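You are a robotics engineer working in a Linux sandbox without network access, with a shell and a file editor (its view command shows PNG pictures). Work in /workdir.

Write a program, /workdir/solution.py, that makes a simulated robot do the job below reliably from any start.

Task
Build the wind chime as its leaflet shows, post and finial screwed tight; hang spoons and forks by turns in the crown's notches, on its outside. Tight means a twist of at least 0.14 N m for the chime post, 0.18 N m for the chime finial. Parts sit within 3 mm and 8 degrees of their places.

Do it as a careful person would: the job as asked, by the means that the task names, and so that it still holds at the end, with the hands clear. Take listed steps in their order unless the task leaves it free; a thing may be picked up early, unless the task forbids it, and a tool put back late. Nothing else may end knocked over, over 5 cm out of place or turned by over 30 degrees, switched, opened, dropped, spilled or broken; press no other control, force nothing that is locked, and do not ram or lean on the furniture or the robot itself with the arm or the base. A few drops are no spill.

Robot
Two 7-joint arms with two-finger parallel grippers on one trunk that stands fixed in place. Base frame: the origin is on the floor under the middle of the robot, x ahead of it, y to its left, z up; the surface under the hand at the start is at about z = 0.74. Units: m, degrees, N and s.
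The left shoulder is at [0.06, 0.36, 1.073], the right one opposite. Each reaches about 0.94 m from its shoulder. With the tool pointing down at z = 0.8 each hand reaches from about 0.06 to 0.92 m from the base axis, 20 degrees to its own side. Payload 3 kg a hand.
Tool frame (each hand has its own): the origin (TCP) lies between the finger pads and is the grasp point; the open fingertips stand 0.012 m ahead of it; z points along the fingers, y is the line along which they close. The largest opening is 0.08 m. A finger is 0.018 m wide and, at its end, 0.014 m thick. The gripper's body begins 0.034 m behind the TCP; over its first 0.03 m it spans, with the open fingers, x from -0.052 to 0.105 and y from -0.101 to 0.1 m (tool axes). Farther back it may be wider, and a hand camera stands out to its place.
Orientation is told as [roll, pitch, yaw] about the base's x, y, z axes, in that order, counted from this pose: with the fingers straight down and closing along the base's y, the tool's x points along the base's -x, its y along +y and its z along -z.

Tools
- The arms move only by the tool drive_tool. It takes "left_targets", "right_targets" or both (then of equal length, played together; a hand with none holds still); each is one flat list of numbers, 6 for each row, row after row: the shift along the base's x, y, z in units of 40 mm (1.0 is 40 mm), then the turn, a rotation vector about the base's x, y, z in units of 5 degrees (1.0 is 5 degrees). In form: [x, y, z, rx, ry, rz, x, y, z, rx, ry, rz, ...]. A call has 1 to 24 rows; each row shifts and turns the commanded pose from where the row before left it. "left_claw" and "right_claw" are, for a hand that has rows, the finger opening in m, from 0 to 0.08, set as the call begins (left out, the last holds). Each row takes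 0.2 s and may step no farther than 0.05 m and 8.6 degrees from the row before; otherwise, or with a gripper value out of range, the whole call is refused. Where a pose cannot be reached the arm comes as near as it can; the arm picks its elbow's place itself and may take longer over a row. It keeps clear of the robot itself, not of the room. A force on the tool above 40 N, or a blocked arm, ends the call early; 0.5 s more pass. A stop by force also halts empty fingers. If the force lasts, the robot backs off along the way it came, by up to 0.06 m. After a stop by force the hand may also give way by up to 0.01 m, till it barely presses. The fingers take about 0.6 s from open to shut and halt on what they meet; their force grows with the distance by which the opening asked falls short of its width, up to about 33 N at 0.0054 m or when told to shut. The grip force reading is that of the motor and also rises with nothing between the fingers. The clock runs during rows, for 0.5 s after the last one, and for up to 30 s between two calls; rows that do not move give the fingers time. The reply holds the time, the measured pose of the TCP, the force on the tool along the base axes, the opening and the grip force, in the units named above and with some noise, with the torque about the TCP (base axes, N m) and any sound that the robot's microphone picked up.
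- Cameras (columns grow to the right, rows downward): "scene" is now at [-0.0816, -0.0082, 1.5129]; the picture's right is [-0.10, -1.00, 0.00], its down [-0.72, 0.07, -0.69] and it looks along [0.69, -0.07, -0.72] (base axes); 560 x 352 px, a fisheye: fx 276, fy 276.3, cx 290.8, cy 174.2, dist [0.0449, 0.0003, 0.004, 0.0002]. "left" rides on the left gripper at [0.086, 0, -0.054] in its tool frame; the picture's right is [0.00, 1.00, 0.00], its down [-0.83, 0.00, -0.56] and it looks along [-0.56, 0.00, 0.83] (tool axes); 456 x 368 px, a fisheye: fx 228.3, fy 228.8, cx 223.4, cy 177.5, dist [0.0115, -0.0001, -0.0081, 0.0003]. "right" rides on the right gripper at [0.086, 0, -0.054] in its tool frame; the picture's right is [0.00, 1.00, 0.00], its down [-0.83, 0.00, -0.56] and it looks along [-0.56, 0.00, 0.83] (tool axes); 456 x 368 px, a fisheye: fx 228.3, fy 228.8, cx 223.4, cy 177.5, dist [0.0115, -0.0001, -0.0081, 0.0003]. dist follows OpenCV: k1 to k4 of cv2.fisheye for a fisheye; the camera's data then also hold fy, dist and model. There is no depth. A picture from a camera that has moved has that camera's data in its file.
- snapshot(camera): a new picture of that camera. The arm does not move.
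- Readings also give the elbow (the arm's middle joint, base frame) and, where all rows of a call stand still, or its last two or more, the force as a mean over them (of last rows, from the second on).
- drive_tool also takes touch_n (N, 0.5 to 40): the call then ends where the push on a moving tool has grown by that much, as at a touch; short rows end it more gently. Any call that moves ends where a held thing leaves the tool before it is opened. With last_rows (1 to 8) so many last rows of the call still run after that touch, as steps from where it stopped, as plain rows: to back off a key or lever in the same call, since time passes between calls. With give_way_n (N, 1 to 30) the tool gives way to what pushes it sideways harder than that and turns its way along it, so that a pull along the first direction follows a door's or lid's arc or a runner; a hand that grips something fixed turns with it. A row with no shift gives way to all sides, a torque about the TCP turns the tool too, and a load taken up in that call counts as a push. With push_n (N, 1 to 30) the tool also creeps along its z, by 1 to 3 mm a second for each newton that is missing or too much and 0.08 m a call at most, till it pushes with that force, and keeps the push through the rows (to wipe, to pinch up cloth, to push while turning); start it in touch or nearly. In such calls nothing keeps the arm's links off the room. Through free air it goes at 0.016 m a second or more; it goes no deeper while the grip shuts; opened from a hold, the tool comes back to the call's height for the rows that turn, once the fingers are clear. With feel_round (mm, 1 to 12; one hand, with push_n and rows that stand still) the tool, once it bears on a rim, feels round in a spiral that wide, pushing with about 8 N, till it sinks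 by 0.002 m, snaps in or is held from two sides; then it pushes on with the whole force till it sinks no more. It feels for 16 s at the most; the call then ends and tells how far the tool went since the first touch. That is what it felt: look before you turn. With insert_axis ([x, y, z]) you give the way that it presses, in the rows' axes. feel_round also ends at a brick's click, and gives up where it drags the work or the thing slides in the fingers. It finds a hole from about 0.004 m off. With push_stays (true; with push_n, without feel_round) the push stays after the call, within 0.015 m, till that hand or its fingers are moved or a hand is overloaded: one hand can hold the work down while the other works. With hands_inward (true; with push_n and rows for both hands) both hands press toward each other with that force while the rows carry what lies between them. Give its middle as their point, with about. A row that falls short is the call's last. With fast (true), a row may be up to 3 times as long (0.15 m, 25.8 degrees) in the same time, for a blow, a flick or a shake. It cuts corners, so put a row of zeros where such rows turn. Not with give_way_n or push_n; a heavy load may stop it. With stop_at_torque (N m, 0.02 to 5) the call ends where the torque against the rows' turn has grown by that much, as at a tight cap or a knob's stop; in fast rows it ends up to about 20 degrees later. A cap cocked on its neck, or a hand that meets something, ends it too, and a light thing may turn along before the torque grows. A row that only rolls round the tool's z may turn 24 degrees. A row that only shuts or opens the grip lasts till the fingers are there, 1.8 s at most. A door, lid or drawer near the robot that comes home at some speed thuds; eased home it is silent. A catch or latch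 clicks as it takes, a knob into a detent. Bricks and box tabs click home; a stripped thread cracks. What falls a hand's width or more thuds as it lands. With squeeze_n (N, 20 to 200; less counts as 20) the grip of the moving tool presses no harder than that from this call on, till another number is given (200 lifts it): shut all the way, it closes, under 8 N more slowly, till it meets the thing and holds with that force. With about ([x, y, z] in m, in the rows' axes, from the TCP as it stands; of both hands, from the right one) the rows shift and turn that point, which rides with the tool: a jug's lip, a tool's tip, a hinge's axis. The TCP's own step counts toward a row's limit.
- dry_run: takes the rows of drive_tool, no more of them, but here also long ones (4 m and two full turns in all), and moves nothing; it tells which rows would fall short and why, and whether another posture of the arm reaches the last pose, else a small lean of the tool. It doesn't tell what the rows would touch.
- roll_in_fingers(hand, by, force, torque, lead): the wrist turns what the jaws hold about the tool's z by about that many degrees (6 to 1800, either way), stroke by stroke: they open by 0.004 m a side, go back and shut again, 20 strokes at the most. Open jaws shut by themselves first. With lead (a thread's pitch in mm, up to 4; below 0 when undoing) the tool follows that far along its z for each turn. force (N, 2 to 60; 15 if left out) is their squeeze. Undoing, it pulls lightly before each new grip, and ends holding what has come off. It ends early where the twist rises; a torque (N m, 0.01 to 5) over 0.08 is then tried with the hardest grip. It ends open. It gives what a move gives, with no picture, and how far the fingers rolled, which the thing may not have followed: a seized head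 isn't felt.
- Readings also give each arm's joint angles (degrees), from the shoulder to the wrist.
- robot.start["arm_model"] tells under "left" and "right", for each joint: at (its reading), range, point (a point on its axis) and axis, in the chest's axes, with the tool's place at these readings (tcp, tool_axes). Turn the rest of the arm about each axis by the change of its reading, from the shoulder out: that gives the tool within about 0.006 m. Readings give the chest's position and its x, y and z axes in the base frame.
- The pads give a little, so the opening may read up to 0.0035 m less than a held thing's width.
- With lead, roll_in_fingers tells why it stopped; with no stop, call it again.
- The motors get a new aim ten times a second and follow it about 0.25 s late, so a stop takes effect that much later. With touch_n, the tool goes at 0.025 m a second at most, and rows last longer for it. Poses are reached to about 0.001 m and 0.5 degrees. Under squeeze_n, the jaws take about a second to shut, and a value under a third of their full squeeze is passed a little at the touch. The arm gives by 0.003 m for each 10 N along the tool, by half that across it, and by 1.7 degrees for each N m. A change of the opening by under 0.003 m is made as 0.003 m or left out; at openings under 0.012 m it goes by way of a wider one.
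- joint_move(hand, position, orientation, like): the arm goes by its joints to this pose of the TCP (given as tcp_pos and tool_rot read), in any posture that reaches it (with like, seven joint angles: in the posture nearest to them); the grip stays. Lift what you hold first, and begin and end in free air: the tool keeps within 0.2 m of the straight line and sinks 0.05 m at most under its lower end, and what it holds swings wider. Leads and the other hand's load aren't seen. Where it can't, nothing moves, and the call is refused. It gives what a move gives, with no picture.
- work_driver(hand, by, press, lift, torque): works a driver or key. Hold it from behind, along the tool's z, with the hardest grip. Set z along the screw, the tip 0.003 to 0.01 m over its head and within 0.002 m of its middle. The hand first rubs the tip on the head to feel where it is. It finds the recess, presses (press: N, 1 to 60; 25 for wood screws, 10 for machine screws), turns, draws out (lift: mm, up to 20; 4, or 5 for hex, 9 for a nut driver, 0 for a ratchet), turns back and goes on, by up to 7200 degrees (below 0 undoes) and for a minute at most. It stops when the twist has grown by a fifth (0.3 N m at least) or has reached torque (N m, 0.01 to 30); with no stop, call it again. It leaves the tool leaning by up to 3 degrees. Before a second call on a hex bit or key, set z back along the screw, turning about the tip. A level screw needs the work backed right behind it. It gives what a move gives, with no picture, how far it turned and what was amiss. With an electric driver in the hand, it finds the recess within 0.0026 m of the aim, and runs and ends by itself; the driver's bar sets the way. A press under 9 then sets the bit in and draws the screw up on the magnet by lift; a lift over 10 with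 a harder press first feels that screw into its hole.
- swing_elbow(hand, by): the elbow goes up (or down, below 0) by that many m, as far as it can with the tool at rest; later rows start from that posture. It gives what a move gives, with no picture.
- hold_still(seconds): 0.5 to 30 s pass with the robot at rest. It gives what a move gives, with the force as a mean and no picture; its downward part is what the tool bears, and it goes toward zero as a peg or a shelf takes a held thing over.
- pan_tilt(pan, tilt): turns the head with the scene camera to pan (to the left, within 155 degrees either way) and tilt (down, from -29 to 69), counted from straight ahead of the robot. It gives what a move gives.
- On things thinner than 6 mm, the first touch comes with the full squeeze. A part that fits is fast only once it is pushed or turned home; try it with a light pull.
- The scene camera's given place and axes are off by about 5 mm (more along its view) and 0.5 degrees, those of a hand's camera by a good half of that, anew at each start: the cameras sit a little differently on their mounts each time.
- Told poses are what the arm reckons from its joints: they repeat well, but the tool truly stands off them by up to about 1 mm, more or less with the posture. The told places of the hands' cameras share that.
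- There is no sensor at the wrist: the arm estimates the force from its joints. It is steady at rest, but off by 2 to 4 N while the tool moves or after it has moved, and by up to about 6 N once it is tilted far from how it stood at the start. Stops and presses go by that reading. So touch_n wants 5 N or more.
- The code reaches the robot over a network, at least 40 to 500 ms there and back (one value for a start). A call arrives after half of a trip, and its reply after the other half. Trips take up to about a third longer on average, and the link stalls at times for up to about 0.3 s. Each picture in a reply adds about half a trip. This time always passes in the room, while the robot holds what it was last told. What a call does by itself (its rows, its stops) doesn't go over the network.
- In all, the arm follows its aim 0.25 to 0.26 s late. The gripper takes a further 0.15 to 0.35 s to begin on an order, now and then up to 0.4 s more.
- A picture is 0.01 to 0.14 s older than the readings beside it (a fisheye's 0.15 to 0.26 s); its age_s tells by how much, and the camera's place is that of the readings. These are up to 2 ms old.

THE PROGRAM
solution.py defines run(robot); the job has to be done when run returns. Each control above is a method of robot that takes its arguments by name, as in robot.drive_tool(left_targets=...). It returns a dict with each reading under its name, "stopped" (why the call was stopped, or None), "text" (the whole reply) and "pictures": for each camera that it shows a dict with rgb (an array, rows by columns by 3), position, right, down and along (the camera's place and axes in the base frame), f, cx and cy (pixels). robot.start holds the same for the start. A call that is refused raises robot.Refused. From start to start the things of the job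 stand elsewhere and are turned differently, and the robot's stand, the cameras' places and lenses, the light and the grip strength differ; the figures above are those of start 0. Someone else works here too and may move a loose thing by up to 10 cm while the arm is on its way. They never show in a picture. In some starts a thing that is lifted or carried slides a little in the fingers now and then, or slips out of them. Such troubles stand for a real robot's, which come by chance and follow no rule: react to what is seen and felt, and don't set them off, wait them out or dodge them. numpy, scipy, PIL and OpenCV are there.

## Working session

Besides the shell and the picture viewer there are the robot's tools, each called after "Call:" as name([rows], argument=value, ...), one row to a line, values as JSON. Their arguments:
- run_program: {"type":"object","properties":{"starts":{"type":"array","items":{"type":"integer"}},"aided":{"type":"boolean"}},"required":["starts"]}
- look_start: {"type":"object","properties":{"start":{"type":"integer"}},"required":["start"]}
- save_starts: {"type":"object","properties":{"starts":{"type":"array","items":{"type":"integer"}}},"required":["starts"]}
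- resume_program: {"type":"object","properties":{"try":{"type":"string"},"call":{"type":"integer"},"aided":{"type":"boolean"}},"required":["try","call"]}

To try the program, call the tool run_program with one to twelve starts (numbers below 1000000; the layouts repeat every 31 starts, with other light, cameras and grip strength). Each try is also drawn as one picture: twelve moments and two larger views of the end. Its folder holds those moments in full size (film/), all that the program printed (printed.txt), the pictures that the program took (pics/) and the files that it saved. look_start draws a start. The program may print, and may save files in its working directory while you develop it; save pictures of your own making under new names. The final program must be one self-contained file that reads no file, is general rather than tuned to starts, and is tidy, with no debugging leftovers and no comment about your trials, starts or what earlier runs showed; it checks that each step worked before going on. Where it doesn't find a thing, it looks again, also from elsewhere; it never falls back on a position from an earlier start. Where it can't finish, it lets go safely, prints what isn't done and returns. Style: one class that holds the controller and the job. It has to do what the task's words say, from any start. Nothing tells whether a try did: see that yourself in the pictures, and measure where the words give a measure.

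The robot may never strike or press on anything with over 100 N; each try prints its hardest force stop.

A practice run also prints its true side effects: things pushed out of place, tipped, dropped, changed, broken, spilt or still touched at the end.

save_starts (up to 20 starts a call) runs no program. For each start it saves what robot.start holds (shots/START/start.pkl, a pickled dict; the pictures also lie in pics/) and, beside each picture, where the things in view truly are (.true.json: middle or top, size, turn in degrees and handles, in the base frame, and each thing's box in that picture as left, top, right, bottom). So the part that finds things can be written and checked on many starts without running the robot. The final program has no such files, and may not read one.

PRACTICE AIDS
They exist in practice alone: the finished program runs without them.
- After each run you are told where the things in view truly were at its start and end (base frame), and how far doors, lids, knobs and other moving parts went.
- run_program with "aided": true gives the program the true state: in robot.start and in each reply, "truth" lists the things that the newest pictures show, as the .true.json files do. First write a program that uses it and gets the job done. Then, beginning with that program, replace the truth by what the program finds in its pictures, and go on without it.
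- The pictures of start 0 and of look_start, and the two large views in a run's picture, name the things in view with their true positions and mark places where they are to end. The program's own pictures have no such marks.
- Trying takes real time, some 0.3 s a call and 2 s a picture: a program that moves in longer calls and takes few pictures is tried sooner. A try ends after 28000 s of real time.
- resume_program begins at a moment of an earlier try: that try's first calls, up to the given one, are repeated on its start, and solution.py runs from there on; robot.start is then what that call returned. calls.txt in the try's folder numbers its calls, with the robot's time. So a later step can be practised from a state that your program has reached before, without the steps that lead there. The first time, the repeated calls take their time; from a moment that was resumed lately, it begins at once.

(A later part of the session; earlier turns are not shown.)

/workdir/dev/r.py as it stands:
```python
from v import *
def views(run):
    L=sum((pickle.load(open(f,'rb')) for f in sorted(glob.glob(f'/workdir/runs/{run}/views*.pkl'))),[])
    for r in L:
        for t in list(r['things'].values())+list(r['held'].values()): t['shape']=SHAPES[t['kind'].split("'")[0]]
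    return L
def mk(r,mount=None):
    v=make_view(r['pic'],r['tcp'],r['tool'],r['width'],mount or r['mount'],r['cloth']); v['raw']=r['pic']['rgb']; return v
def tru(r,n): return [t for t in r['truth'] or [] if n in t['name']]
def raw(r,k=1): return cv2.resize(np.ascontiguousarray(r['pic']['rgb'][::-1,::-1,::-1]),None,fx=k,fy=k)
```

```bash
cd /workdir; sed -n 420,985p src/f_job.py
```

```text
        """Lifts a part with the left hand so that it can be held upright at a height over the foot."""
        foot = self.things["foot"]["place"]
        over = foot + (height + 0.025 + GRIPS[name.split()[0]][0] * MM) * UP
        yaw = self.outward("left", over)
        leans = [lean for lean in (0, 8, 16, 24, 28) if self.reaches("left", over, stance(yaw, lean))]

        def plan(thing, ignore=(name,)):
            return self.part_grip(thing, ignore, leans)

        if "left" not in self.held:
            for _ in range(3):
                if self.make_room(name, plan, foot):
                    break
                self.make_room(name, self.aside_grip, foot)
                self.lay_aside(name, foot)
            self.grasp("left", name, plan)
            part, (tcp, tool) = self.in_hand("left"), self.pose("left")
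            if name in ("post", "tube") and stands(part):
                self.things.setdefault("peg of the " + name, new_thing("peg", part["place"]))
            elif name == "post":
                heel = part["place"] - 0.012 * UP
                self.move("left", heel, self.upright(self.attitude("left")[0]), (heel - tcp) @ tool)
            self.shift("left", 0.03 * UP)
        yaw -= 45 * (self.upright(yaw)[1] > 35)
        self.carry_near("left", self.upright(yaw))
        self.check_held("left")
        return yaw

    def carry_near(self, hand, attitude):
        """Carries the held thing toward the chime as low as it can, so that it would not fall far."""
        tcp, foot = self.pose(hand)[0], self.things["foot"]["place"]
        self.hover(hand, tcp + max(apart(tcp, foot) - 0.19, 0) * heading(bearing(foot - tcp)), attitude)

    def upright(self, yaw):
        """The attitude at which the part in the left hand stands upright."""
        return yaw, righting_lean(self.held["left"])

    def sight_tip(self, yaw, height, length):
        """Looks at the stud or the post's tip from two sides, past the next part in the hand."""
        attitude, held = self.upright(yaw), self.held["left"]
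        tool = stance(*attitude)

        def hidden(tcp):
            shaft = np.linspace(point_of(foot, height), point_of(foot, height - length / 2), 8)
            return hidden_by(carried(held, tcp, tool), shaft, tcp + tool @ self.mount["left"][0]).sum()

        for _ in range(3):
            foot, views = self.things["foot"], []
            shape = dict(profile=lathe((3.7, (height - length) / MM), (3.7, height / MM))) if length else foot["shape"]
            for side in (1, -1):
                offsets = MM * np.multiply([(0, 55, 25), (-40, 55, 25), (30, 55, 25), (-20, 105, 0)], (1, side, 1))
                places = point_of(foot, height) - tool @ held["place"] + offsets @ turn(UP, yaw).T
                self.hover("left", min(places, key=hidden), attitude)
                views.append(dict(self.look("left"), behind=[self.in_hand("left")] * bool(length)))
            tip = refit(views, relocate(views, dict(foot, shape=shape), 2.5, 0.7, count=37), 1, 0.7, reaches=(1.5, 1.5))
            print("  tip", tip["place"].round(4), round(tip["support"], 2))  # DEV
            if tip["support"] > 0.35:
                self.note("foot", dict(foot, place=at_height(tip["place"], foot["place"][2])))
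                self.check_held("left", 0.0015)
                return point_of(self.things["foot"], height)
            self.search("left", "foot")
        raise RuntimeError("the chime is not to be seen")

    def peck(self, tip, attitude, level, offsets):
        """Lowers the held part's bore past an edge at a level under the tip, trying places round about."""
        held, axes = self.held["left"], turn(UP, attitude[0])
        for way in offsets:
            aim = tip + axes @ way + (0.0045 - level) * UP
            self.settle("left", aim, None if level or way.any() else attitude, held["place"], pace=0.006)
            self.shift("left", -0.011 * UP, pace=0.001, touch_n=5)
            reached = self.in_hand("left")["place"]
            print("  peck", level, (way[:2] * 1000).round(1), ((reached - tip) @ axes * 1000).round(1), self.reading["left_wrist_force"], bool(self.reading["stopped"]))  # DEV
            depth = tip[2] - level - reached[2]
            if depth > 0.0043:
                return at_height(reached, tip[2])
            if depth < -0.0025 and not level:  # the part hangs lower in the fingers than it seemed
                held["place"] = held["place"] + (depth + 0.0015) * UP @ self.pose("left")[1]
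            self.shift("left", (aim[2] - self.in_hand("left")["place"][2]) * UP)
        self.shift("left", 0.03 * UP)
        raise RuntimeError(f"the {held['name']} does not go on")

    def thread(self, name, height, length):
        """Puts a part's bore over the stud or the post's tip; gives the tip and the hand's attitude."""
        yaw = self.take_part(name, height)
        tip = self.sight_tip(yaw, height, length)
        attitude = self.upright(yaw)
        self.move("left", tip + 0.02 * UP, attitude, self.held["left"]["place"])
        return self.peck(tip, attitude, 0, 0.0009 * np.array(LATTICE)), attitude

    def set_on_thread(self, name, height, length):
        """Stands the post or the finial on the first turn of its thread."""
        tip = self.thread(name, height, length)[0]
        self.shift("left", (tip[2] - 0.015 - self.in_hand("left")["place"][2]) * UP, pace=0.001, touch_n=5)
        print("  sunk", (tip - self.in_hand("left")["place"]) * 1000)  # DEV
        if tip[2] - self.in_hand("left")["place"][2] > 0.0125:
            self.shift("left", 0.03 * UP)
            raise RuntimeError(f"the {name} misses its thread")
        self.release("left")
        self.shift("left", -0.05 * self.pose("left")[1][:, 2])
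        self.build_in(name)

    def build_in(self, name):
        """Counts a part as sitting on its seat."""
        yaw = bearing(self.things[name]["axes"][:, 0])
        self.things[name] = new_thing(name.split()[0], point_of(self.things["foot"], SEATS[name] * MM), yaw)
        if name not in self.built:
            self.built.append(name)

    def find_on_post(self, hand, name):
        """Looks for a part at its seat and where it may catch above; tells whether it is on the chime."""
        foot, kind = self.things["foot"], name.split()[0]
        yaw = self.outward(hand, foot["place"])
        self.hover(hand, point_of(foot, POST_TOP + 0.03) - 0.05 * heading(yaw), (yaw, 0), 0.08)
        view = self.look(hand)
        if not self.chime_in_place(view):
            self.search(hand, "foot")
            raise RuntimeError("the chime has been moved")
        foot, seat = self.things["foot"], SEATS[name] * MM
        fits = [refit([view], guess, 1, 3, 0.5 * (kind == "post"), looseness(guess)[1], (5, 4, 3, 2, 2))
                for height in (seat, POST_TOP - LEDGE, POST_TOP)[:1 if kind == "post" else 3]
                for guess in upright_guesses(kind, point_of(foot, height))]
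        merits = [part["support"] + 0.5 * min(tint(view, part), 0.4) for part in fits]
        part, there = fits[np.argmax(merits)], max(merits) > 0.57
        print("  seat", name, ((part["place"] - point_of(foot, seat)) * 1000).round(1), round(part["support"], 2), np.round(merits, 2)[:6])  # DEV
        if name in self.built:
            self.built.remove(name)
        if there:
            self.things[name] = part
            if part["place"][2] < point_of(foot, seat + 0.012)[2]:
                self.build_in(name)
        return there

    def stack_part(self, name):
        """Slides a part down the post to its seat."""
        if name in self.built:
            return
        seat = STACK[name] * MM
        tip, attitude = self.thread(name, POST_TOP, min(POST_TOP - seat, 0.06))
        offsets = [0.0007 * way + 0.0004 * k * heading(30) for k in (0, 1, -1) for way in LATTICE[:19]]
        self.peck(tip, attitude, LEDGE, offsets)
        drop = self.in_hand("left")["place"][2] - (tip[2] - POST_TOP + seat) - 0.002
        way = min(drop, self.pose("left")[0][2] - tip[2] + 0.028)
        self.shift("left", -way * UP, pace=0.004, touch_n=10)
        if drop - way > 0.06:
            self.lower_aslant(name, seat + TABLE + 0.025, attitude[0] - 75)
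        else:
            self.lost.append(("left", self.release("left")))
            self.shift("left", (tip[2] + 0.03 - self.pose("left")[0][2]) * UP)
        self.find_lost()
        if name not in self.built:
            raise RuntimeError(f"the {name} is not on its seat")

    def lower_aslant(self, name, lowest, yaw):
        """Tips the hand aside of the post, round the part in its fingers, and takes that down."""
        hand, attitude = "left", (yaw, 58)
        part = self.in_hand(hand)
        tcp, tool = self.pose(hand)
        pivot = point_of(part, min(part["shape"]["profile"][:, 1].max() - 0.0025, (tcp - part["place"])[2]))
        self.lost.append((hand, self.let_go(hand)))
        self.move(hand, pivot, attitude, (pivot - tcp) @ tool, spin=3, squeeze_n=20)
        (tcp, tool), boxes = self.pose(hand), hand_boxes(0.04)
        points, way = self.obstacles(["post", name]), 0
        while way < part["place"][2] - lowest and self.room(hand, boxes, tcp - way * UP, tool, points) > 0.008:
            way += 0.005
        self.shift(hand, -way * UP, pace=0.005, touch_n=12)
        self.fingers(hand, 0.04)
        self.shift(hand, 0.03 * UP - 0.07 * heading(yaw), pace=0.02, squeeze_n=200)

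    # ------------------------------------------------------------ screwing

    def straddle(self, height):
        """Brings the open fingers down round what stands on the chime's axis at a height."""
        foot = self.things["foot"]
        attitude = self.outward("left", foot["place"]), 0
        if self.askew("left") > 35:
            self.park("left")
        self.travel("left", point_of(foot, height + 0.045), attitude, 0.045)
        if not self.settle("left", point_of(foot, height), attitude, pace=0.005, touch_n=7):
            raise RuntimeError("something is in the way over the chime")

    def roll(self, name, degrees, **options):
        """Screws down what is between the fingers; gives the reason if that stopped early."""
        self.reading = self.robot.roll_in_fingers(hand="left", by=degrees, force=15, lead=1.25, **options)
        if "nothing" in (self.reading["stopped"] or ""):
            self.lost.append(("left", name))
            raise RuntimeError(f"the {name} is not between the fingers")
        return self.reading["stopped"] or ""

    def fit_post(self):
        """Stands the post on the stud, screws it down by its shaft and tightens it."""
        if "post" not in self.built:
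            self.set_on_thread("post", STUD_TOP, 0)
        self.straddle(POST_TOP - 0.012)
        self.roll("post", 1150)
        self.shift("left", 0.05 * UP)
        self.tighten_post()

    def tighten_post(self):
        """Turns the post by its thick socket, from the side, till the twist is felt or the fingers slip round it.

        The arm feels this twist only roughly; the finial's, which the post has to bear too, is felt more closely.
        """
        hand, lean, point = "left", -72, np.array([0, 0, 0.004])
        if self.askew(hand) > 35:
            self.park(hand)
        socket = point_of(self.things["foot"], 0.053)
        boxes, points = hand_boxes(0.04), self.obstacles(["foot", "post"])

        def room(first):
            return min(self.room(hand, boxes, socket + out * (heading(yaw) + 0.3 * UP), stance(yaw, lean), points)
                       for yaw in (first, first - 20, first - 40) for out in (0, 0.03, 0.07))

        first = max(self.outward(hand, socket) - np.arange(105, 170, 8), key=lambda yaw: min(room(yaw), 0.015))
        last = first - 40
        self.hover(hand, socket + 0.11 * heading(first) + 0.3 * UP, (first, 0), 0.04)
        self.move(hand, socket + 0.09 * heading(first) + 0.15 * UP, (first, lean))
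        self.move(hand, socket + 0.06 * heading(first) + 0.02 * UP, (first, lean))
        if not self.chime_in_place(self.look(hand)):
            self.lost.append((hand, "post"))
            raise RuntimeError("the chime is not where it was")
        twists = []
        while len(twists) < 2 or (len(twists) < 4 and max(twists) < 0.16):
            if not self.settle(hand, socket, (first, lean), point, pace=0.005, touch_n=9):
                raise RuntimeError("something is in the way of the post's socket")
            self.fingers(hand, 0)
            if abs(self.width(hand) - 0.0245) > 0.003:
                raise RuntimeError("the fingers miss the post's socket")
            self.move(hand, socket, (last, lean), point, spin=2)
            loaded = self.twist(hand)
            self.fingers(hand, 0.04)
            twists.append(loaded - self.twist(hand))
            print("twist", twists[-1])  # DEV
        self.move(hand, socket + 0.07 * heading(last) + 0.03 * UP, (last, lean))
        view = self.look(hand)
        self.move(hand, socket + 0.1 * heading(last) + 0.2 * UP, (last, lean))
        self.move(hand, socket + 0.11 * heading(first) + 0.3 * UP, (first, 0))
        if not self.chime_in_place(view):
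            self.lost.append((hand, "post"))
            raise RuntimeError("the chime is not where it was")
        if self.post_gap(view) > 0.0015:
            raise RuntimeError("the post does not go down its thread")

    def post_gap(self, view):
        """Sees how far the post stands above its seat."""
        seat = point_of(relocate([view], self.things["foot"], 2, 0.1), SEATS["post"] * MM)
        fits = [refit([view], new_thing("post", seat + gap * MM * UP), 0.7, 1, reaches=(2, 1.5, 1.5))
                for gap in (0, 2, 4)]
        print("  post", [(round((t["place"][2] - seat[2]) * 1000, 1), round(t["support"], 2)) for t in fits])  # DEV
        return max(fits, key=lambda post: post["support"])["place"][2] - seat[2]

    def fit_finial(self):
        """Sets the finial on the post and screws it tight."""
        seat = SEATS["finial"] * MM
        if "finial" not in self.built:
            self.set_on_thread("finial", POST_TOP, 0.012)
        self.straddle(seat + 0.018)
        for _ in range(3):
            if self.roll("finial", 1080):
                break
        self.shift("left", 0.05 * UP)
        if self.finial_gap() > 0.0035:
            raise RuntimeError("the finial does not go down its thread")
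        self.straddle(seat + 0.012)
        if not any("rose" in self.roll("finial", 180, torque=0.2) for _ in range(3)):
            raise RuntimeError("the finial does not get tight")
        self.shift("left", 0.05 * UP)
        self.park("left")

    def finial_gap(self):
        """Sees how far the finial stands above its seat."""
        seat = point_of(self.things["foot"], STACK["finial"] * MM)
        window = colour_window(self.look("left"), "brass", seat + 0.016 * UP)
        fits = [(overlap([window], new_thing("finial", seat + gap * UP)), gap) for gap in np.arange(-3, 13) * MM]
        print("  gap", max(fits))  # DEV
< truncated lines 275-284 >
...0]) - first, 45)
        self.notches = {name: first + 45 * k for name, k in zip(SLOTS, (1, 3, 5, 7, 0, 2, 4, 6))}

    def hung_at(self, name):
        """A spoon or fork as it hangs in its notch."""
        crown, yaw = self.things["crown"], self.notches[name]
        drift = wrap(bearing(crown["axes"][:, 0]) - yaw, 45)
        self.notches = {other: notch + drift for other, notch in self.notches.items()}
        return new_thing(name.split()[0], crown["place"] - 0.0745 * heading(yaw + drift) + 0.035 * UP, yaw + drift)

    def piece_grip(self, name, piece):
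        """A grip of the right hand on a spoon's or fork's handle: lengthwise, or across it if it has fallen."""
        yaw, lean = attitude_along(piece)
        options = [(yaw + wound, lean + more) for wound in (0, 360) for more in (0, 4, 8, 12, 18, 24)]
        shifts = [np.zeros(3)]
        if "fallen" in piece:
            options = [(yaw + 180 * k, lean) for k in range(-1, 4) for lean in range(-40, 25, 8)]
            shifts = [MM * piece["axes"] @ (x, 0, z) for z in (-6, -13, -20) for x in (0, 4, -4)]
        boxes = hand_boxes(opening_for(piece))
        for shift in shifts:
            grip = self.best_grip("right", [grasp_point(piece) + shift], boxes, options, [name])
            if grip:
                return grip[0], grip[1] + shift
        return None

    def pick_up(self, name):
        """Picks up a fallen spoon or fork by its handle; if it lies badly for that, lays it elsewhere."""
        if self.misses[name] % 2 or not self.piece_grip(name, self.things[name]):
            return self.fetch(name, self.things["foot"]["place"])
        self.misses[name] += 1
        self.grasp("right", name, lambda piece: self.piece_grip(name, piece))
        self.draw_out("right")
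        self.misses[name] = 0

    def unhook(self, name):
        """Takes a spoon or fork off the crown, or off its rail and along that out of the rack."""
        hand, rack = "right", self.things["rack"]
        self.grasp(hand, name, lambda piece: self.piece_grip(name, piece))
        self.racked.discard(name)
        self.shift(hand, 0.016 * UP, pace=0.004)
        self.shift(hand, -0.022 * heading(self.attitude(hand)[0]), pace=0.005)
        self.shift(hand, 0.04 * UP, pace=0.02)
        (tcp, tool), along = self.pose(hand), rack["axes"][:, 1]
        end = tcp + (0.16 - (tcp - rack["place"]) @ along) * along
        if inside(rack, tcp) > 0 and self.reaches(hand, end, tool):
            if self.room(hand, self.boxes(hand, 0.015), end, tool, self.obstacles()) > 0.008:
                self.move(hand, end)

    def hand_over(self, giver, taker, attitude):
        """Passes a spoon or fork to the other hand; the left takes it by its end, the right by its handle."""
        piece, tool, views = without(self.in_hand(giver), "grip"), stance(*attitude), [self.look(giver)]
        if taker == "left":
            piece["grip"] = ENDS[piece["kind"]]
        aside = SIDE[taker] * 0.08 * heading(ACROSS)
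        self.travel(taker, grasp_point(piece) - 0.08 * tool[:, 2] + aside, attitude, opening_for(piece))
        for offset in ((0, 0.08, -0.05), (0, 0, -0.04)):
            self.move(taker, grasp_point(piece) + tool @ offset, attitude)
            views.append(self.look(taker))
        seen = relocate(views[1:], held_pose(views, piece), 1.5, 1.5, 2, 2, 7)
        print("  passed", ((grasp_point(seen) - grasp_point(piece)) * 1000).round(1), rotation_vector(seen["axes"] @ piece["axes"].T).round(1), round(seen["support"], 2))  # DEV
        piece = seen if seen["support"] > 0.35 else piece
        if self.settle(taker, grasp_point(piece), pace=0.004, touch_n=8):
            self.fingers(taker, 0)
        if self.holds(taker, piece):
            del self.held[giver]
            self.note_held(taker, piece)
        empty = giver if taker in self.held else taker
        self.fingers(empty, 0.045)
        self.shift(empty, -0.08 * self.pose(empty)[1][:, 2], pace=0.02)
        self.shift(empty, SIDE[empty] * 0.08 * heading(ACROSS), pace=0.03)
        if empty == taker:
            raise RuntimeError(f"the {taker} hand misses the {piece['name']}")

    def regrip(self):
        """Has the left hand hold a spoon or fork by its end while the right takes it more nearly lengthwise."""
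        if "right" in self.held:
            slant = righting_lean(self.held["right"])
            spread = max(75 - abs(slant), 70 if slant > 0 else 34)
            self.travel("right", MEETING, (ACROSS - 180, -spread / 2) if slant > 0 else (ACROSS, spread / 2))
            self.hand_over("right", "left", (ACROSS - 180, spread / 2))
        held = self.held["left"]
        self.move("left", MEETING, (ACROSS - 180, min(righting_lean(held) % 360 / 2, 60)), held["place"])
        yaw, lean = attitude_along(self.in_hand("left"))
        self.hand_over("left", "right", (wrap(yaw), np.clip(lean, -60, 60)))
        self.park("left")

    def held_lengthwise(self):
        """Tells whether the right hand holds a spoon or fork so that it can hang it on the crown."""
        held = self.held.get("right")
        return held is not None and "grip" not in held and held["axes"][1, 1] > 0 and -5 < righting_lean(held) < 30

    def facing(self, piece):
        """The yaw at which the right hand faces a hanging spoon or fork."""
        yaw, now = bearing(piece["axes"][:, 0]), self.attitude("right")[0]
        middle = now if abs(wrap(yaw - now)) < 20 else self.outward("right", piece["place"]) + 45
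        return middle + wrap(yaw - middle)

    def face_hook(self, goal, out, rise, aside=0.0):
        """The pose of the right hand that holds its spoon or fork out from and above a goal."""
        held = self.held["right"]
        attitude = self.facing(goal), np.clip(righting_lean(held), 0, 26)
        return goal["place"] - stance(*attitude) @ held["place"] + goal["axes"] @ (-out, aside, rise), attitude

    def carry_round(self, goal):
        """Carries the held spoon or fork round the crown toward a goal, so that it would not fall far."""
        crown = self.things["crown"]["place"]
        middle = self.outward("right", crown) + 45
        first = middle + wrap(bearing(crown - self.pose("right")[0]) - middle)
        last = middle + wrap(self.facing(goal) - middle)
        for yaw in np.linspace(first, last, int(abs(last - first) / 40) + 2):
            swing = turn(UP, yaw - last)
            passed = dict(goal, place=crown + swing @ (goal["place"] - crown), axes=swing @ goal["axes"])
            self.hover("right", *self.face_hook(passed, 0.035, 0.025))

    def sight_notch(self, name):
        """Looks twice at the crown on the way to a notch; gives the spoon or fork as it is to hang there."""
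        hand, views = "right", []
        inward = np.sign(wrap(self.notches[name] - self.outward(hand, self.things["foot"]["place"])))
        for go, offsets in ((self.hover, (0.028, 0.025, 0.03 * inward)), (self.move, (0.021, 0.021))):
            go(hand, *self.face_hook(self.hung_at(name), *offsets))
            views.append(self.look(hand))
            crown = dict(self.things["crown"], behind=[self.things["bead 2"], self.things["dome"]])
            for step, count in ((2.5, 7), (4, 37)):
                crown = relocate(views, crown, step, 1, 0.3, 4, count, spins=(0, -9, 9, -18, 18))
                if crown["support"] > 0.45:
                    break
            print("  crown", crown["place"], round(bearing(crown["axes"][:, 0]), 1), round(crown["support"], 2))  # DEV
            if crown["support"] < 0.34:
                self.lost.append((hand, "crown"))
                raise RuntimeError("the crown is not where it was")
            self.things["crown"] = dict(crown, place=at_height(crown["place"], self.things["crown"]["place"][2]))
        return self.hung_at(name)

    def hook_on(self, goal):
        """Lowers the held spoon or fork till its hook is down over an edge, and lets go."""
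        hand = "right"
        self.check_held(hand)
        attitude, hook = self.face_hook(goal, 0, 0)[1], point_of(self.held[hand], -0.03)
        for way in LATTICE[:7]:
            aim = point_of(goal, -0.03) + 0.019 * UP + 0.002 * goal["axes"] @ way
            self.settle(hand, aim, attitude, hook, pace=0.005)
            self.shift(hand, -0.02 * UP, pace=0.002, touch_n=5)
            print("  hook", (self.in_hand(hand)["place"] - goal["place"]) @ goal["axes"] * 1000)  # DEV
            short = self.in_hand(hand)["place"][2] - goal["place"][2]
            if short < 0.003:
                self.release(hand)
                self.shift(hand, 0.03 * UP - 0.01 * heading(attitude[0]))
                return
            self.shift(hand, (0.019 - short) * UP)
        raise RuntimeError(f"the {self.held[hand]['name']} does not hook on")

    def seen_hanging(self, name, goal):
        """Tells whether the right hand sees a spoon or fork hang about as in a goal, and notes its place."""
        view = self.look("right")
        piece = max((relocate([view], dict(goal, place=goal["place"] + rise * UP), 2.5, 1.5, 3, 3, 7)
                     for rise in (0, 0.005)), key=lambda thing: thing["support"])
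        ray, facing = piece["place"] - view["eye"], goal["axes"][:, 0]
        piece["place"] = piece["place"] + ray * ((goal["place"] - piece["place"]) @ facing) / (ray @ facing)
        print("  hung", (piece["place"] - goal["place"]) @ goal["axes"] * 1000, piece["axes"][:, 2], round(piece["support"], 2))  # DEV
        there = likeness([view], piece) > 0.7
        if there:
            self.things[name] = piece
        return there

    def hang(self, name):
        """Hooks a spoon or fork into its notch."""
        if name in self.racked:
            self.return_rack()
        for _ in range(8):
            if self.held_lengthwise():
                break
            if self.held:
                self.regrip()
            else:
                (self.pick_up if "fallen" in self.things[name] else self.unhook)(name)
        else:
            raise RuntimeError(f"the {name} stays askew in the fingers")
        self.carry_round(self.hung_at(name))
        goal = self.sight_notch(name)
        self.hook_on(goal)
        if not self.seen_hanging(name, goal):
            self.lost.append(("right", name))
            raise RuntimeError(f"the {name} does not hang on the crown")
        _, aside, above = (point_of(self.things[name], -0.03) - point_of(goal, -0.03)) @ goal["axes"]
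        if abs(aside) > 0.0027 or above > 0.0035:
            raise RuntimeError(f"the {name} is not down in its notch")
        self.built.append(name)

    def find_hanging(self, name):
        """Tells whether a spoon or fork that has left the fingers hangs on the crown or on its rail."""
        for goal in (self.hung_at(name), in_rack(self.things["rack"], name)):
            yaw = self.facing(goal)
            self.hover("right", goal["place"] + 0.035 * UP - 0.015 * heading(yaw), (yaw, 0), 0.05)
            if self.seen_hanging(name, goal):
                return True
        return False

    # ------------------------------------------------------------ the whole job

    def find_lost(self):
        """Looks for what has left the fingers or was not in its place."""
        while self.lost:
            hand, name = self.lost[-1]
            if name in SLOTS:
                found = "laid" not in self.things[name] and self.find_hanging(name)
            else:
                near = name in self.built or apart(self.things[name]["place"], self.things["foot"]["place"]) < 0.02
                found = name in SEATS and near and self.find_on_post(hand, name)
            if not found:
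                self.search(hand, name)
            self.lost.pop()

    def back_off(self, hand):
        """Takes a hand a little away from whatever it is near."""
        if hand in self.held and self.held[hand]["kind"] == "foot":
            self.lost.append((hand, self.release(hand)))
        if hand in self.held:
            self.shift(hand, 0.03 * UP, pace=0.005, touch_n=10)
            return
        for _ in range(3):
            (tcp, tool), width = self.pose(hand), np.clip(self.width(hand), 0.04, 0.08)
            if self.headroom(hand, hand_boxes(width), tcp, tool, self.obstacles()) > 0.015:
                return
            self.fingers(hand, width)
            self.shift(hand, -0.05 * tool[:, 2], pace=0.005, touch_n=10, squeeze_n=200)

    def recover(self):
        """After a mishap: takes the hands clear, sets down a part that is still held, and looks for what is lost."""
        for hand in SIDE:
            with contextlib.suppress(RuntimeError):
                self.back_off(hand)
        for hand in sorted(SIDE, key=lambda other: other in self.held):
            held = self.held.get(hand)
            if held and ("grip" in held or not (held["name"] in ("post", "tube") or self.held_lengthwise())):
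                with contextlib.suppress(RuntimeError):
                    self.put_down(hand, self.things["foot"]["place"])
            self.park(hand)
        self.find_lost()

    def leave_off(self):
        """Puts down or hangs back what the hands still hold, and takes them clear."""
        self.lost.clear()
        self.recover()
        if self.held_lengthwise():
            goal = in_rack(self.things["rack"], self.held["right"]["name"])
            self.hover("right", *self.face_hook(goal, 0.018, 0.021))
            self.hook_on(goal)
        for hand in SIDE:
            if hand in self.held:
                self.put_down(hand, self.things["foot"]["place"])
        self.return_rack()
        for hand in SIDE:
            self.park(hand)

    def attempt(self, step, *arguments):
        """Tries a step up to seven times; tells whether it worked."""
        for again in range(7):
            try:
                if again:
                    self.recover()
                step(*arguments)
                return True
            except (RuntimeError, ValueError, LookupError, self.robot.Refused) as trouble:
                print("Trouble:", trouble)
                if not isinstance(trouble, RuntimeError): print(__import__("traceback").format_exc())  # DEV
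        return False

    def run(self):
        steps = [("find the parts", self.survey), ("place the foot", self.place_foot),
                 ("screw on the post", self.fit_post),
                 *((f"put on the {name}", self.stack_part, name) for name in list(STACK)[:-1]),
                 ("screw on the finial", self.fit_finial),
                 ("find the notches", self.count_notches), *((f"hang {name}", self.hang, name) for name in SLOTS),
                 ("put back the rack", self.return_rack), ("take the hand clear", self.park, "right")]
        while steps and self.attempt(*steps[0][1:]):
            steps.pop(0)
        if steps:
            self.attempt(self.leave_off)
            print("Not done:", ", ".join(step[0] for step in steps))


def run(robot):
    WindChime(robot).run()
```

```bash
cd /workdir; cat src/c_shapes.py
```

```text
# ---------------------------------------------------------------- the parts, in mm

def lathe(*profile, bore=False):
    """A turned body from its radii and heights, bottom to top."""
    top = profile[-1][1]
    end = [(4, top), (4, top - 1)] if bore else [(0, top)]
    return np.array([(0, profile[0][1]), *profile, *end], float) * MM


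def slab(corners, origin, first, second, thickness):
    """The edges of a flat polygon of some thickness: two ends and two face normals each."""
    first, second = np.array(first, float), np.array(second, float)
    face = np.cross(first, second)
    points = origin + np.array(corners, float) @ [first, second]
    sides = unit(np.cross(np.roll(points, -1, 0) - points, face))
    half, wires = face * thickness / 2, []
    for i, (a, b) in enumerate(zip(points, np.roll(points, -1, 0))):
        wires += [((a + s * half) * MM, (b + s * half) * MM, s * face, sides[i]) for s in (-1, 1)]
        if thickness > 5:
            wires.append(((a - half) * MM, (a + half) * MM, sides[i - 1], sides[i]))
    return np.array(wires)


def block(middle, size):
    x, y = size[0] / 2, size[1] / 2
    return slab([(-x, -y), (x, -y), (x, y), (-x, y)], np.array(middle), (1, 0, 0), (0, 1, 0), size[2])


def mirrored(half):
    return list(half) + [(-y, z) for y, z in reversed(half)]


def crown_rim():
    """Eight notched sides; the x axis goes through a notch."""
    side = mirrored([(29, 0.5), (29, 13.7), (8.5, 13.7), (6, 8.2)])
    wires = np.vstack([slab(side, 70 * heading(a), heading(a + 90), UP, 2.5) for a in range(0, 360, 45)])
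    return wires[np.abs(wires[:, 0, 2] - wires[:, 1, 2]) < 0.01]


def cutlery(lower):
    """A hanging spoon or fork from the top of its handle down; its hook points along x."""
    handle = [(2.4, -84), (2.8, -58), (4.2, -40), (6.5, -22), (7.4, -14), (7, -4), (4.5, 0)]
    wires = slab(mirrored(lower + handle), np.zeros(3), (0, 1, 0), UP, 2.3)
    wires[:, :2, 0] += np.interp(wires[:, :2, 2], [-0.084, -0.058], [0.008, 0])
    return wires


def rack():
    parts = [block((0, 0, 5), (150, 258, 10))]
    for x in (-40, 40):
        parts.append(slab(mirrored([(119, 120), (119, 132.5)]), np.array([x, 0, 0]), (0, 1, 0), UP, 2.5))
        parts += [block((x, y, 73), (16, 10, 126)) for y in (-124, 124)]
    return np.vstack(parts)


BALL = [(8, 0), (10.2, 2.5), (11.3, 5), (12, 10), (11.3, 15), (10.2, 17.3), (8, 19.6)]
SHAPES = {
    "foot": dict(profile=lathe((68, 0), (68, 5.5), (65, 8.5), (12, 22), (4, 22), (4, 34)), colour="iron",
                 rings=[(8, (10, 62, 1), (74, 86, -1))]),
    "post": dict(profile=lathe((12.2, 0), (12.2, 28.5), (7.7, 35), (7.7, 50), (3.7, 50), (3.7, 233)), colour="brass",
                 rings=[(z, (0, 3.5, 1), (16, 24, -1)) for z in (20, 45, 90, 140, 190)], half=(0.1165, 0.004)),
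    "disc": dict(profile=lathe((41.6, 0), (41.6, 3), (11.8, 3), (11.8, 15.8), bore=True), colour="copper",
                 rings=[(5, (0, 38, 1), (47, 58, -1))]),
    "tube": dict(profile=lathe((7.8, 0), (7.8, 70), bore=True), colour="copper",
                 rings=[(z, (0, 5, 1), (16, 24, -1)) for z in (12, 35, 60)], half=(0.035, 0.008)),
    "bead": dict(profile=lathe(*BALL, bore=True), colour="teal", rings=[(10, (0, 9, 1), (18, 26, -0.7))]),
    "crown": dict(profile=lathe((11.8, 0), (11.8, 18), bore=True), wires=crown_rim(), colour="copper",
                  rings=[(9, (67, 77, 1), (0, 10, 0.4), (84, 95, -1), (30, 58, -0.4))]),
    "dome": dict(profile=lathe((29.5, 0), (29.5, 1.2), (26.5, 7.5), (19.6, 12.8), (9.8, 15.5), (9.8, 26), bore=True),
                 colour="silver", rings=[(12, (0, 24, 1), (36, 46, -1))]),
    "finial": dict(profile=lathe((8.6, 0), (8.6, 3), (13, 4.6), (13, 14.6), (5, 17.5), (7.3, 24.5), (1.2, 33)),
                   colour="brass", rings=[(10, (0, 11, 1), (24, 32, -1))]),
    "peg": dict(profile=lathe((3.5, 0), (3.5, 16))),
    "board": dict(wires=block((0, 0, 4), (300, 250, 8)), colour="wood", half=(0.15, 0.125)),
    "rack": dict(wires=rack(), colour="wood", half=(0.075, 0.129)),
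    "spoon": dict(wires=cutlery([(4, -136), (10, -129), (13.5, -114), (10.5, -99), (3, -92)]), colour="silver",
                  half=(0.068, 0.005)),
    "fork": dict(wires=cutlery([(9.5, -136), (10.5, -116), (9.5, -100), (3, -91)]), colour="brass",
                 half=(0.068, 0.005)),
}

# Height of the grasp point over a thing's base, and the thing's width there.
GRIPS = {"foot": (37.5, 8), "post": (210, 7.8), "disc": (20.5, 24), "tube": (63, 16), "bead": (13.5, 23.5),
         "crown": (20, 23), "dome": (29, 20), "finial": (11, 26), "spoon": (-6, 14), "fork": (-6, 14)}
# Other grasp points and widths: the bowl or the tines, and further places along a spoon or fork.
ENDS = {"spoon": (MM * np.array([8, 0, -114]), 0.027), "fork": (MM * np.array([8, 0, -116]), 0.021)}
PINCHES = [(MM * np.array([x, 0, z]), width * MM) for x, z, width in ((0, -16, 14), (0, -45, 8), (4, -70, 5))]
# Tilts at which a part may come to rest after a fall.
TILTS = {"disc": [22], "dome": [25], "crown": [9], "bead": [60, 90], "finial": [38, 90, 118]}
# What goes on the post, with the height of its base over the foot's.
STACK = {"disc": 72, "tube": 88, "bead 1": 158, "crown": 178, "bead 2": 196, "dome": 216, "finial": 242}
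SEATS = {"post": 22, **STACK}
STUD_TOP, POST_TOP = 0.034, 0.255
# How far the post's ledge lies under its tip, and the finial's knurl over its base.
LEDGE, KNURL = 0.0115, 0.01
# Places round a guess, a step apart, the nearest first.
LATTICE = sorted((a * heading(0) + b * heading(60) for a in range(-3, 4) for b in range(-3, 4) if abs(a + b) < 4),
                 key=lambda place: (round(place @ place), -place[0]))
# In the rack's axes: a place between two spoons at which its rail can be held, and the tops of the handles.
RAIL = MM * np.array([-40, 13.5, 134])
SLOTS = {f"{kind} {k + 1}": MM * np.array([x, y - 54 * k, 158])
         for kind, x, y in (("spoon", -44.5, 94.5), ("fork", 35.5, 67.5)) for k in range(4)}
```

```bash
cd /workdir; cat dev/debug.py; cat dev/x5.py; cat dev/t133.py; cat dev/build.sh; cat dev/mk.sh
```

```text
# ======== development wrapper
import pickle as _pk, time as _tm, traceback as _tb
np.set_printoptions(precision=4, suppress=True, linewidth=200)
_LOG = dict(views=[], n=0, depth=0, stage='')
def _fmt(a):
    if isinstance(a, np.ndarray): return str(a.round(4).tolist())
    if isinstance(a, (tuple, list)): return '(' + ','.join(_fmt(x) for x in a[:6]) + ')'
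    if isinstance(a, (float, np.floating)): return '%.4g' % a
    if callable(a) or isinstance(a, dict): return '.'
    return str(a)
class _Robot:
    def __init__(s, r): s._r = r; s.start = r.start; s.Refused = r.Refused
    def __getattr__(s, n):
        def f(**k):
            r = getattr(s._r, n)(**k); _LOG['n'] += 1
            h = k.get('hand') or ('left' if 'left_targets' in k else 'right' if 'right_targets' in k else None)
            if 'truth' in r and n == 'snapshot': _LOG['truth'] = r['truth']
            if n != 'snapshot':
                extra = [l for l in r['text'].split('\n') if not l.startswith(('t:', 'left_', 'right_', 'chest', 'head', 'left joints', 'right joints'))]
                if h: print('      .%d %s %s t%.0f' % (_LOG['n'], n[:5], h[0], r['t']), r[h + '_tcp_pos'], r[h + '_tool_rot'], 'F', r[h + '_wrist_force'], 'Tz', r[h + '_ft_torque'][2], 'w', r[h + '_width'], r[h + '_grip_force'], 'q', *[round(x) for x in r[h + '_joint angles']])
                for l in extra: print('    >>', _LOG['n'], l[:260])
            return r
        return f
def _wrap(name):
    old = getattr(WindChime, name)
    def f(self, *a, **k):
        print(' ' * _LOG['depth'] + '#%d' % _LOG['n'], name, *[_fmt(x) for x in a if not (isinstance(x, list) and x and isinstance(x[0], dict))])
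        _LOG['depth'] += 1; was = _LOG['stage']; _LOG['stage'] = was + '/' + name + ''.join(' ' + x for x in a if isinstance(x, str))
        if _LOG['depth'] == 1: _pk.dump({k: ({n: {a: b for a, b in t.items() if a != 'views'} for n, t in v.items()} if k in ('things', 'held') else v) for k, v in self.__dict__.items() if k not in ('robot', 'reading', 'views')}, open('state_%d.pkl' % _LOG['n'], 'wb'))
        try: return old(self, *a, **k)
        finally: _LOG['depth'] -= 1; _LOG['stage'] = was
    setattr(WindChime, name, f)
_QUIET = 'run wrist_bend at_ease check_grip headroom piece_grip held_lengthwise facing guesses face_hook bends_back off_wall twist find_wall chime_in_place askew grounded aside_grip free_ground follow part_grip ceiling first_notch route pose outward attitude width drive shift move settle fingers rest reaches floor obstacles boxes room best_grip note let_go hung_at build_in spot_margins all_round travel hover look in_hand note_held holds upright identify overview attempt steps'.split()
for _n in [n for n in vars(WindChime) if not n.startswith('_') and n not in _QUIET]: _wrap(_n)
_look = WindChime.look
def _look2(self, hand):
    v = _look(self, hand)
    strip = lambda t: {k: x for k, x in t.items() if k in ('kind', 'place', 'axes', 'name')}
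    _LOG['views'].append(dict(n=_LOG['n'], stage=_LOG['stage'], hand=hand, pic=_LOG['pic'], tcp=v['tcp'], tool=v['tool'], width=v['width'], mount=list(self.mount[hand]), cloth=v['cloth'],
        things={n: strip(t) for n, t in self.things.items()}, held={h: strip(t) for h, t in self.held.items()}, truth=_LOG.pop('truth', None)))
    print('      view', len(_LOG['views']) - 1)
    return v
WindChime.look = _look2
_mv = make_view
def make_view(picture, *a):
    _LOG['pic'] = picture
    return _mv(picture, *a)
def run(robot):
    import contextlib, io
    r = _Robot(robot)
    if 'left' not in r.start.get('pictures', {}) or 'right' not in r.start['pictures'] or 'arm_model' not in r.start:
        r.start = dict(r.start, pictures={h: robot.snapshot(camera=h)['pictures'][h] for h in SIDE}, arm_model=_pk.load(open('/workdir/shots/0/start.pkl', 'rb'))['arm_model'])
    c = WindChime(r); t0 = _tm.process_time(); o = io.StringIO(); end = ''
    with contextlib.redirect_stdout(o):
        try: _script(c)
        except Exception: end = _tb.format_exc(); print(end)
    open('log.txt', 'w').write(o.getvalue())
    print(*[l for l in o.getvalue().split('\n') if l.startswith(('Not done', 'Trouble')) and 'slipped' not in l], end[-160:], 'END cpu %.0f' % (_tm.process_time() - t0), sep='\n')
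    for k in range(0, len(_LOG['views']), 50): _pk.dump(_LOG['views'][k:k + 50], open('views%02d.pkl' % (k // 50), 'wb'))
def _restore(c, run, n):
    c.__dict__.update(_pk.load(open('/workdir/runs/%s/state_%d.pkl' % (run, n), 'rb')))
    for t in list(c.things.values()) + list(c.held.values()): t['shape'] = SHAPES[t['kind'].split("'")[0]]
    L = sum((_pk.load(open(f, 'rb')) for f in sorted(__import__('glob').glob('/workdir/runs/%s/views*.pkl' % run))), [])
    c.views = {h: [_mv(r['pic'], r['tcp'], r['tool'], r['width'], c.mount[h], c.cloth[h]) for r in L if r['stage'] == '/survey' and r['hand'] == h] for h in SIDE}
    c.doubtful.add('finial')
def _script(c): c.run()
def _try(c, step, *a, n=4):
    for again in range(n):
        try:
            if again: c.recover()
            step(*a); return True
        except (RuntimeError, ValueError, LookupError, c.robot.Refused) as e:
            print('Trouble:', e)
            if not isinstance(e, RuntimeError): print(_tb.format_exc())
            if 'not to be found' in str(e) or 'out of reach' in str(e): break
    return False
def _script(c):
    run, n, plan = _CASE
    _restore(c, run, n)
    _DROP['plan'].update(plan)
    for name in SLOTS:
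        if name in c.built: continue
        if name not in plan and _ONLY: break
        if not _try(c, c.hang, name):
            c.lost.clear()
            if c.held: break
            print('Not done:', name); c.recover()
    c.park('right')
import sys,json,glob,os; sys.path.insert(0,'/workdir'); 
from r import *
from PIL import Image
def load(run,n,width,cloth=None):
    d=json.load(open('/workdir/runs/%s/pics/%03d_left.json'%(run,n))); d['rgb']=np.array(Image.open('/workdir/runs/%s/pics/%03d_left.png'%(run,n)).convert('RGB'))
    M=Rotation.from_matrix(np.array([[0,1,0],[-.83,0,-.56],[-.56,0,.83]])).as_matrix(); A=Rotation.from_matrix(np.array([d['right'],d['down'],d['along']])).as_matrix()
    tool=(M.T@A).T; m=np.array([.086,0,-.054]); tcp=np.array(d['position'])-tool@m
    return make_view(d,tcp,tool,width,[m,M],cloth)
if __name__=='__main__':
    run='051_start107'; cloth=np.median([load(run,n,.08)['cloth'] for n in (13,16,20)],axis=0); print(np.exp(cloth))
    V=[load(run,n,.08,cloth) for n in (503,505,507)]
    f=resting_pose(V,tipped(new_thing('finial',(.745,.435,.74)),0,0,.74),.74)
    f=resting_pose(V,f,.74); print(f['pose'],f['support'])
    ims=[]
    for n,w in ((503,.08),(507,.08),(510,.08),(512,.042),(529,.08),(565,.08),(616,.08),(618,.042)):
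        v=load(run,n,w,cloth); W=colour_window(v,'brass',point_of(f,KNURL)); print(n,round(overlap([W],f)**2,2),end='; ')
        a=(v['rgb'].clip(0,255)*0+colour_map(v,'brass')[...,None]*255).astype(np.uint8)[130:339,110:340]
        ims.append(np.hstack([cv2.resize(a,(165,150)),cv2.resize((np.dstack([W[2],W[2],~W[3]])*255).astype(np.uint8),(165,150))]))
    cv2.imwrite('/workdir/tmp/a.png',np.vstack([np.hstack(ims[:4]),np.hstack(ims[4:])]))
#!/bin/bash
cd /workdir
if [ "$1" = final ]; then cat src/*.py | grep -v '# DEV$' > solution.py
else cat src/*.py dev/debug.py $2 > solution.py; fi
python -c "import ast;ast.parse(open('/workdir/solution.py').read())" && wc -l solution.py
mk () 
{ 
    ( echo "_CASE=$1; _ONLY=True";
    cat dev/inject.py dev/x5.py ) > tmp/x.py;
    dev/build.sh dev tmp/x.py
}
```

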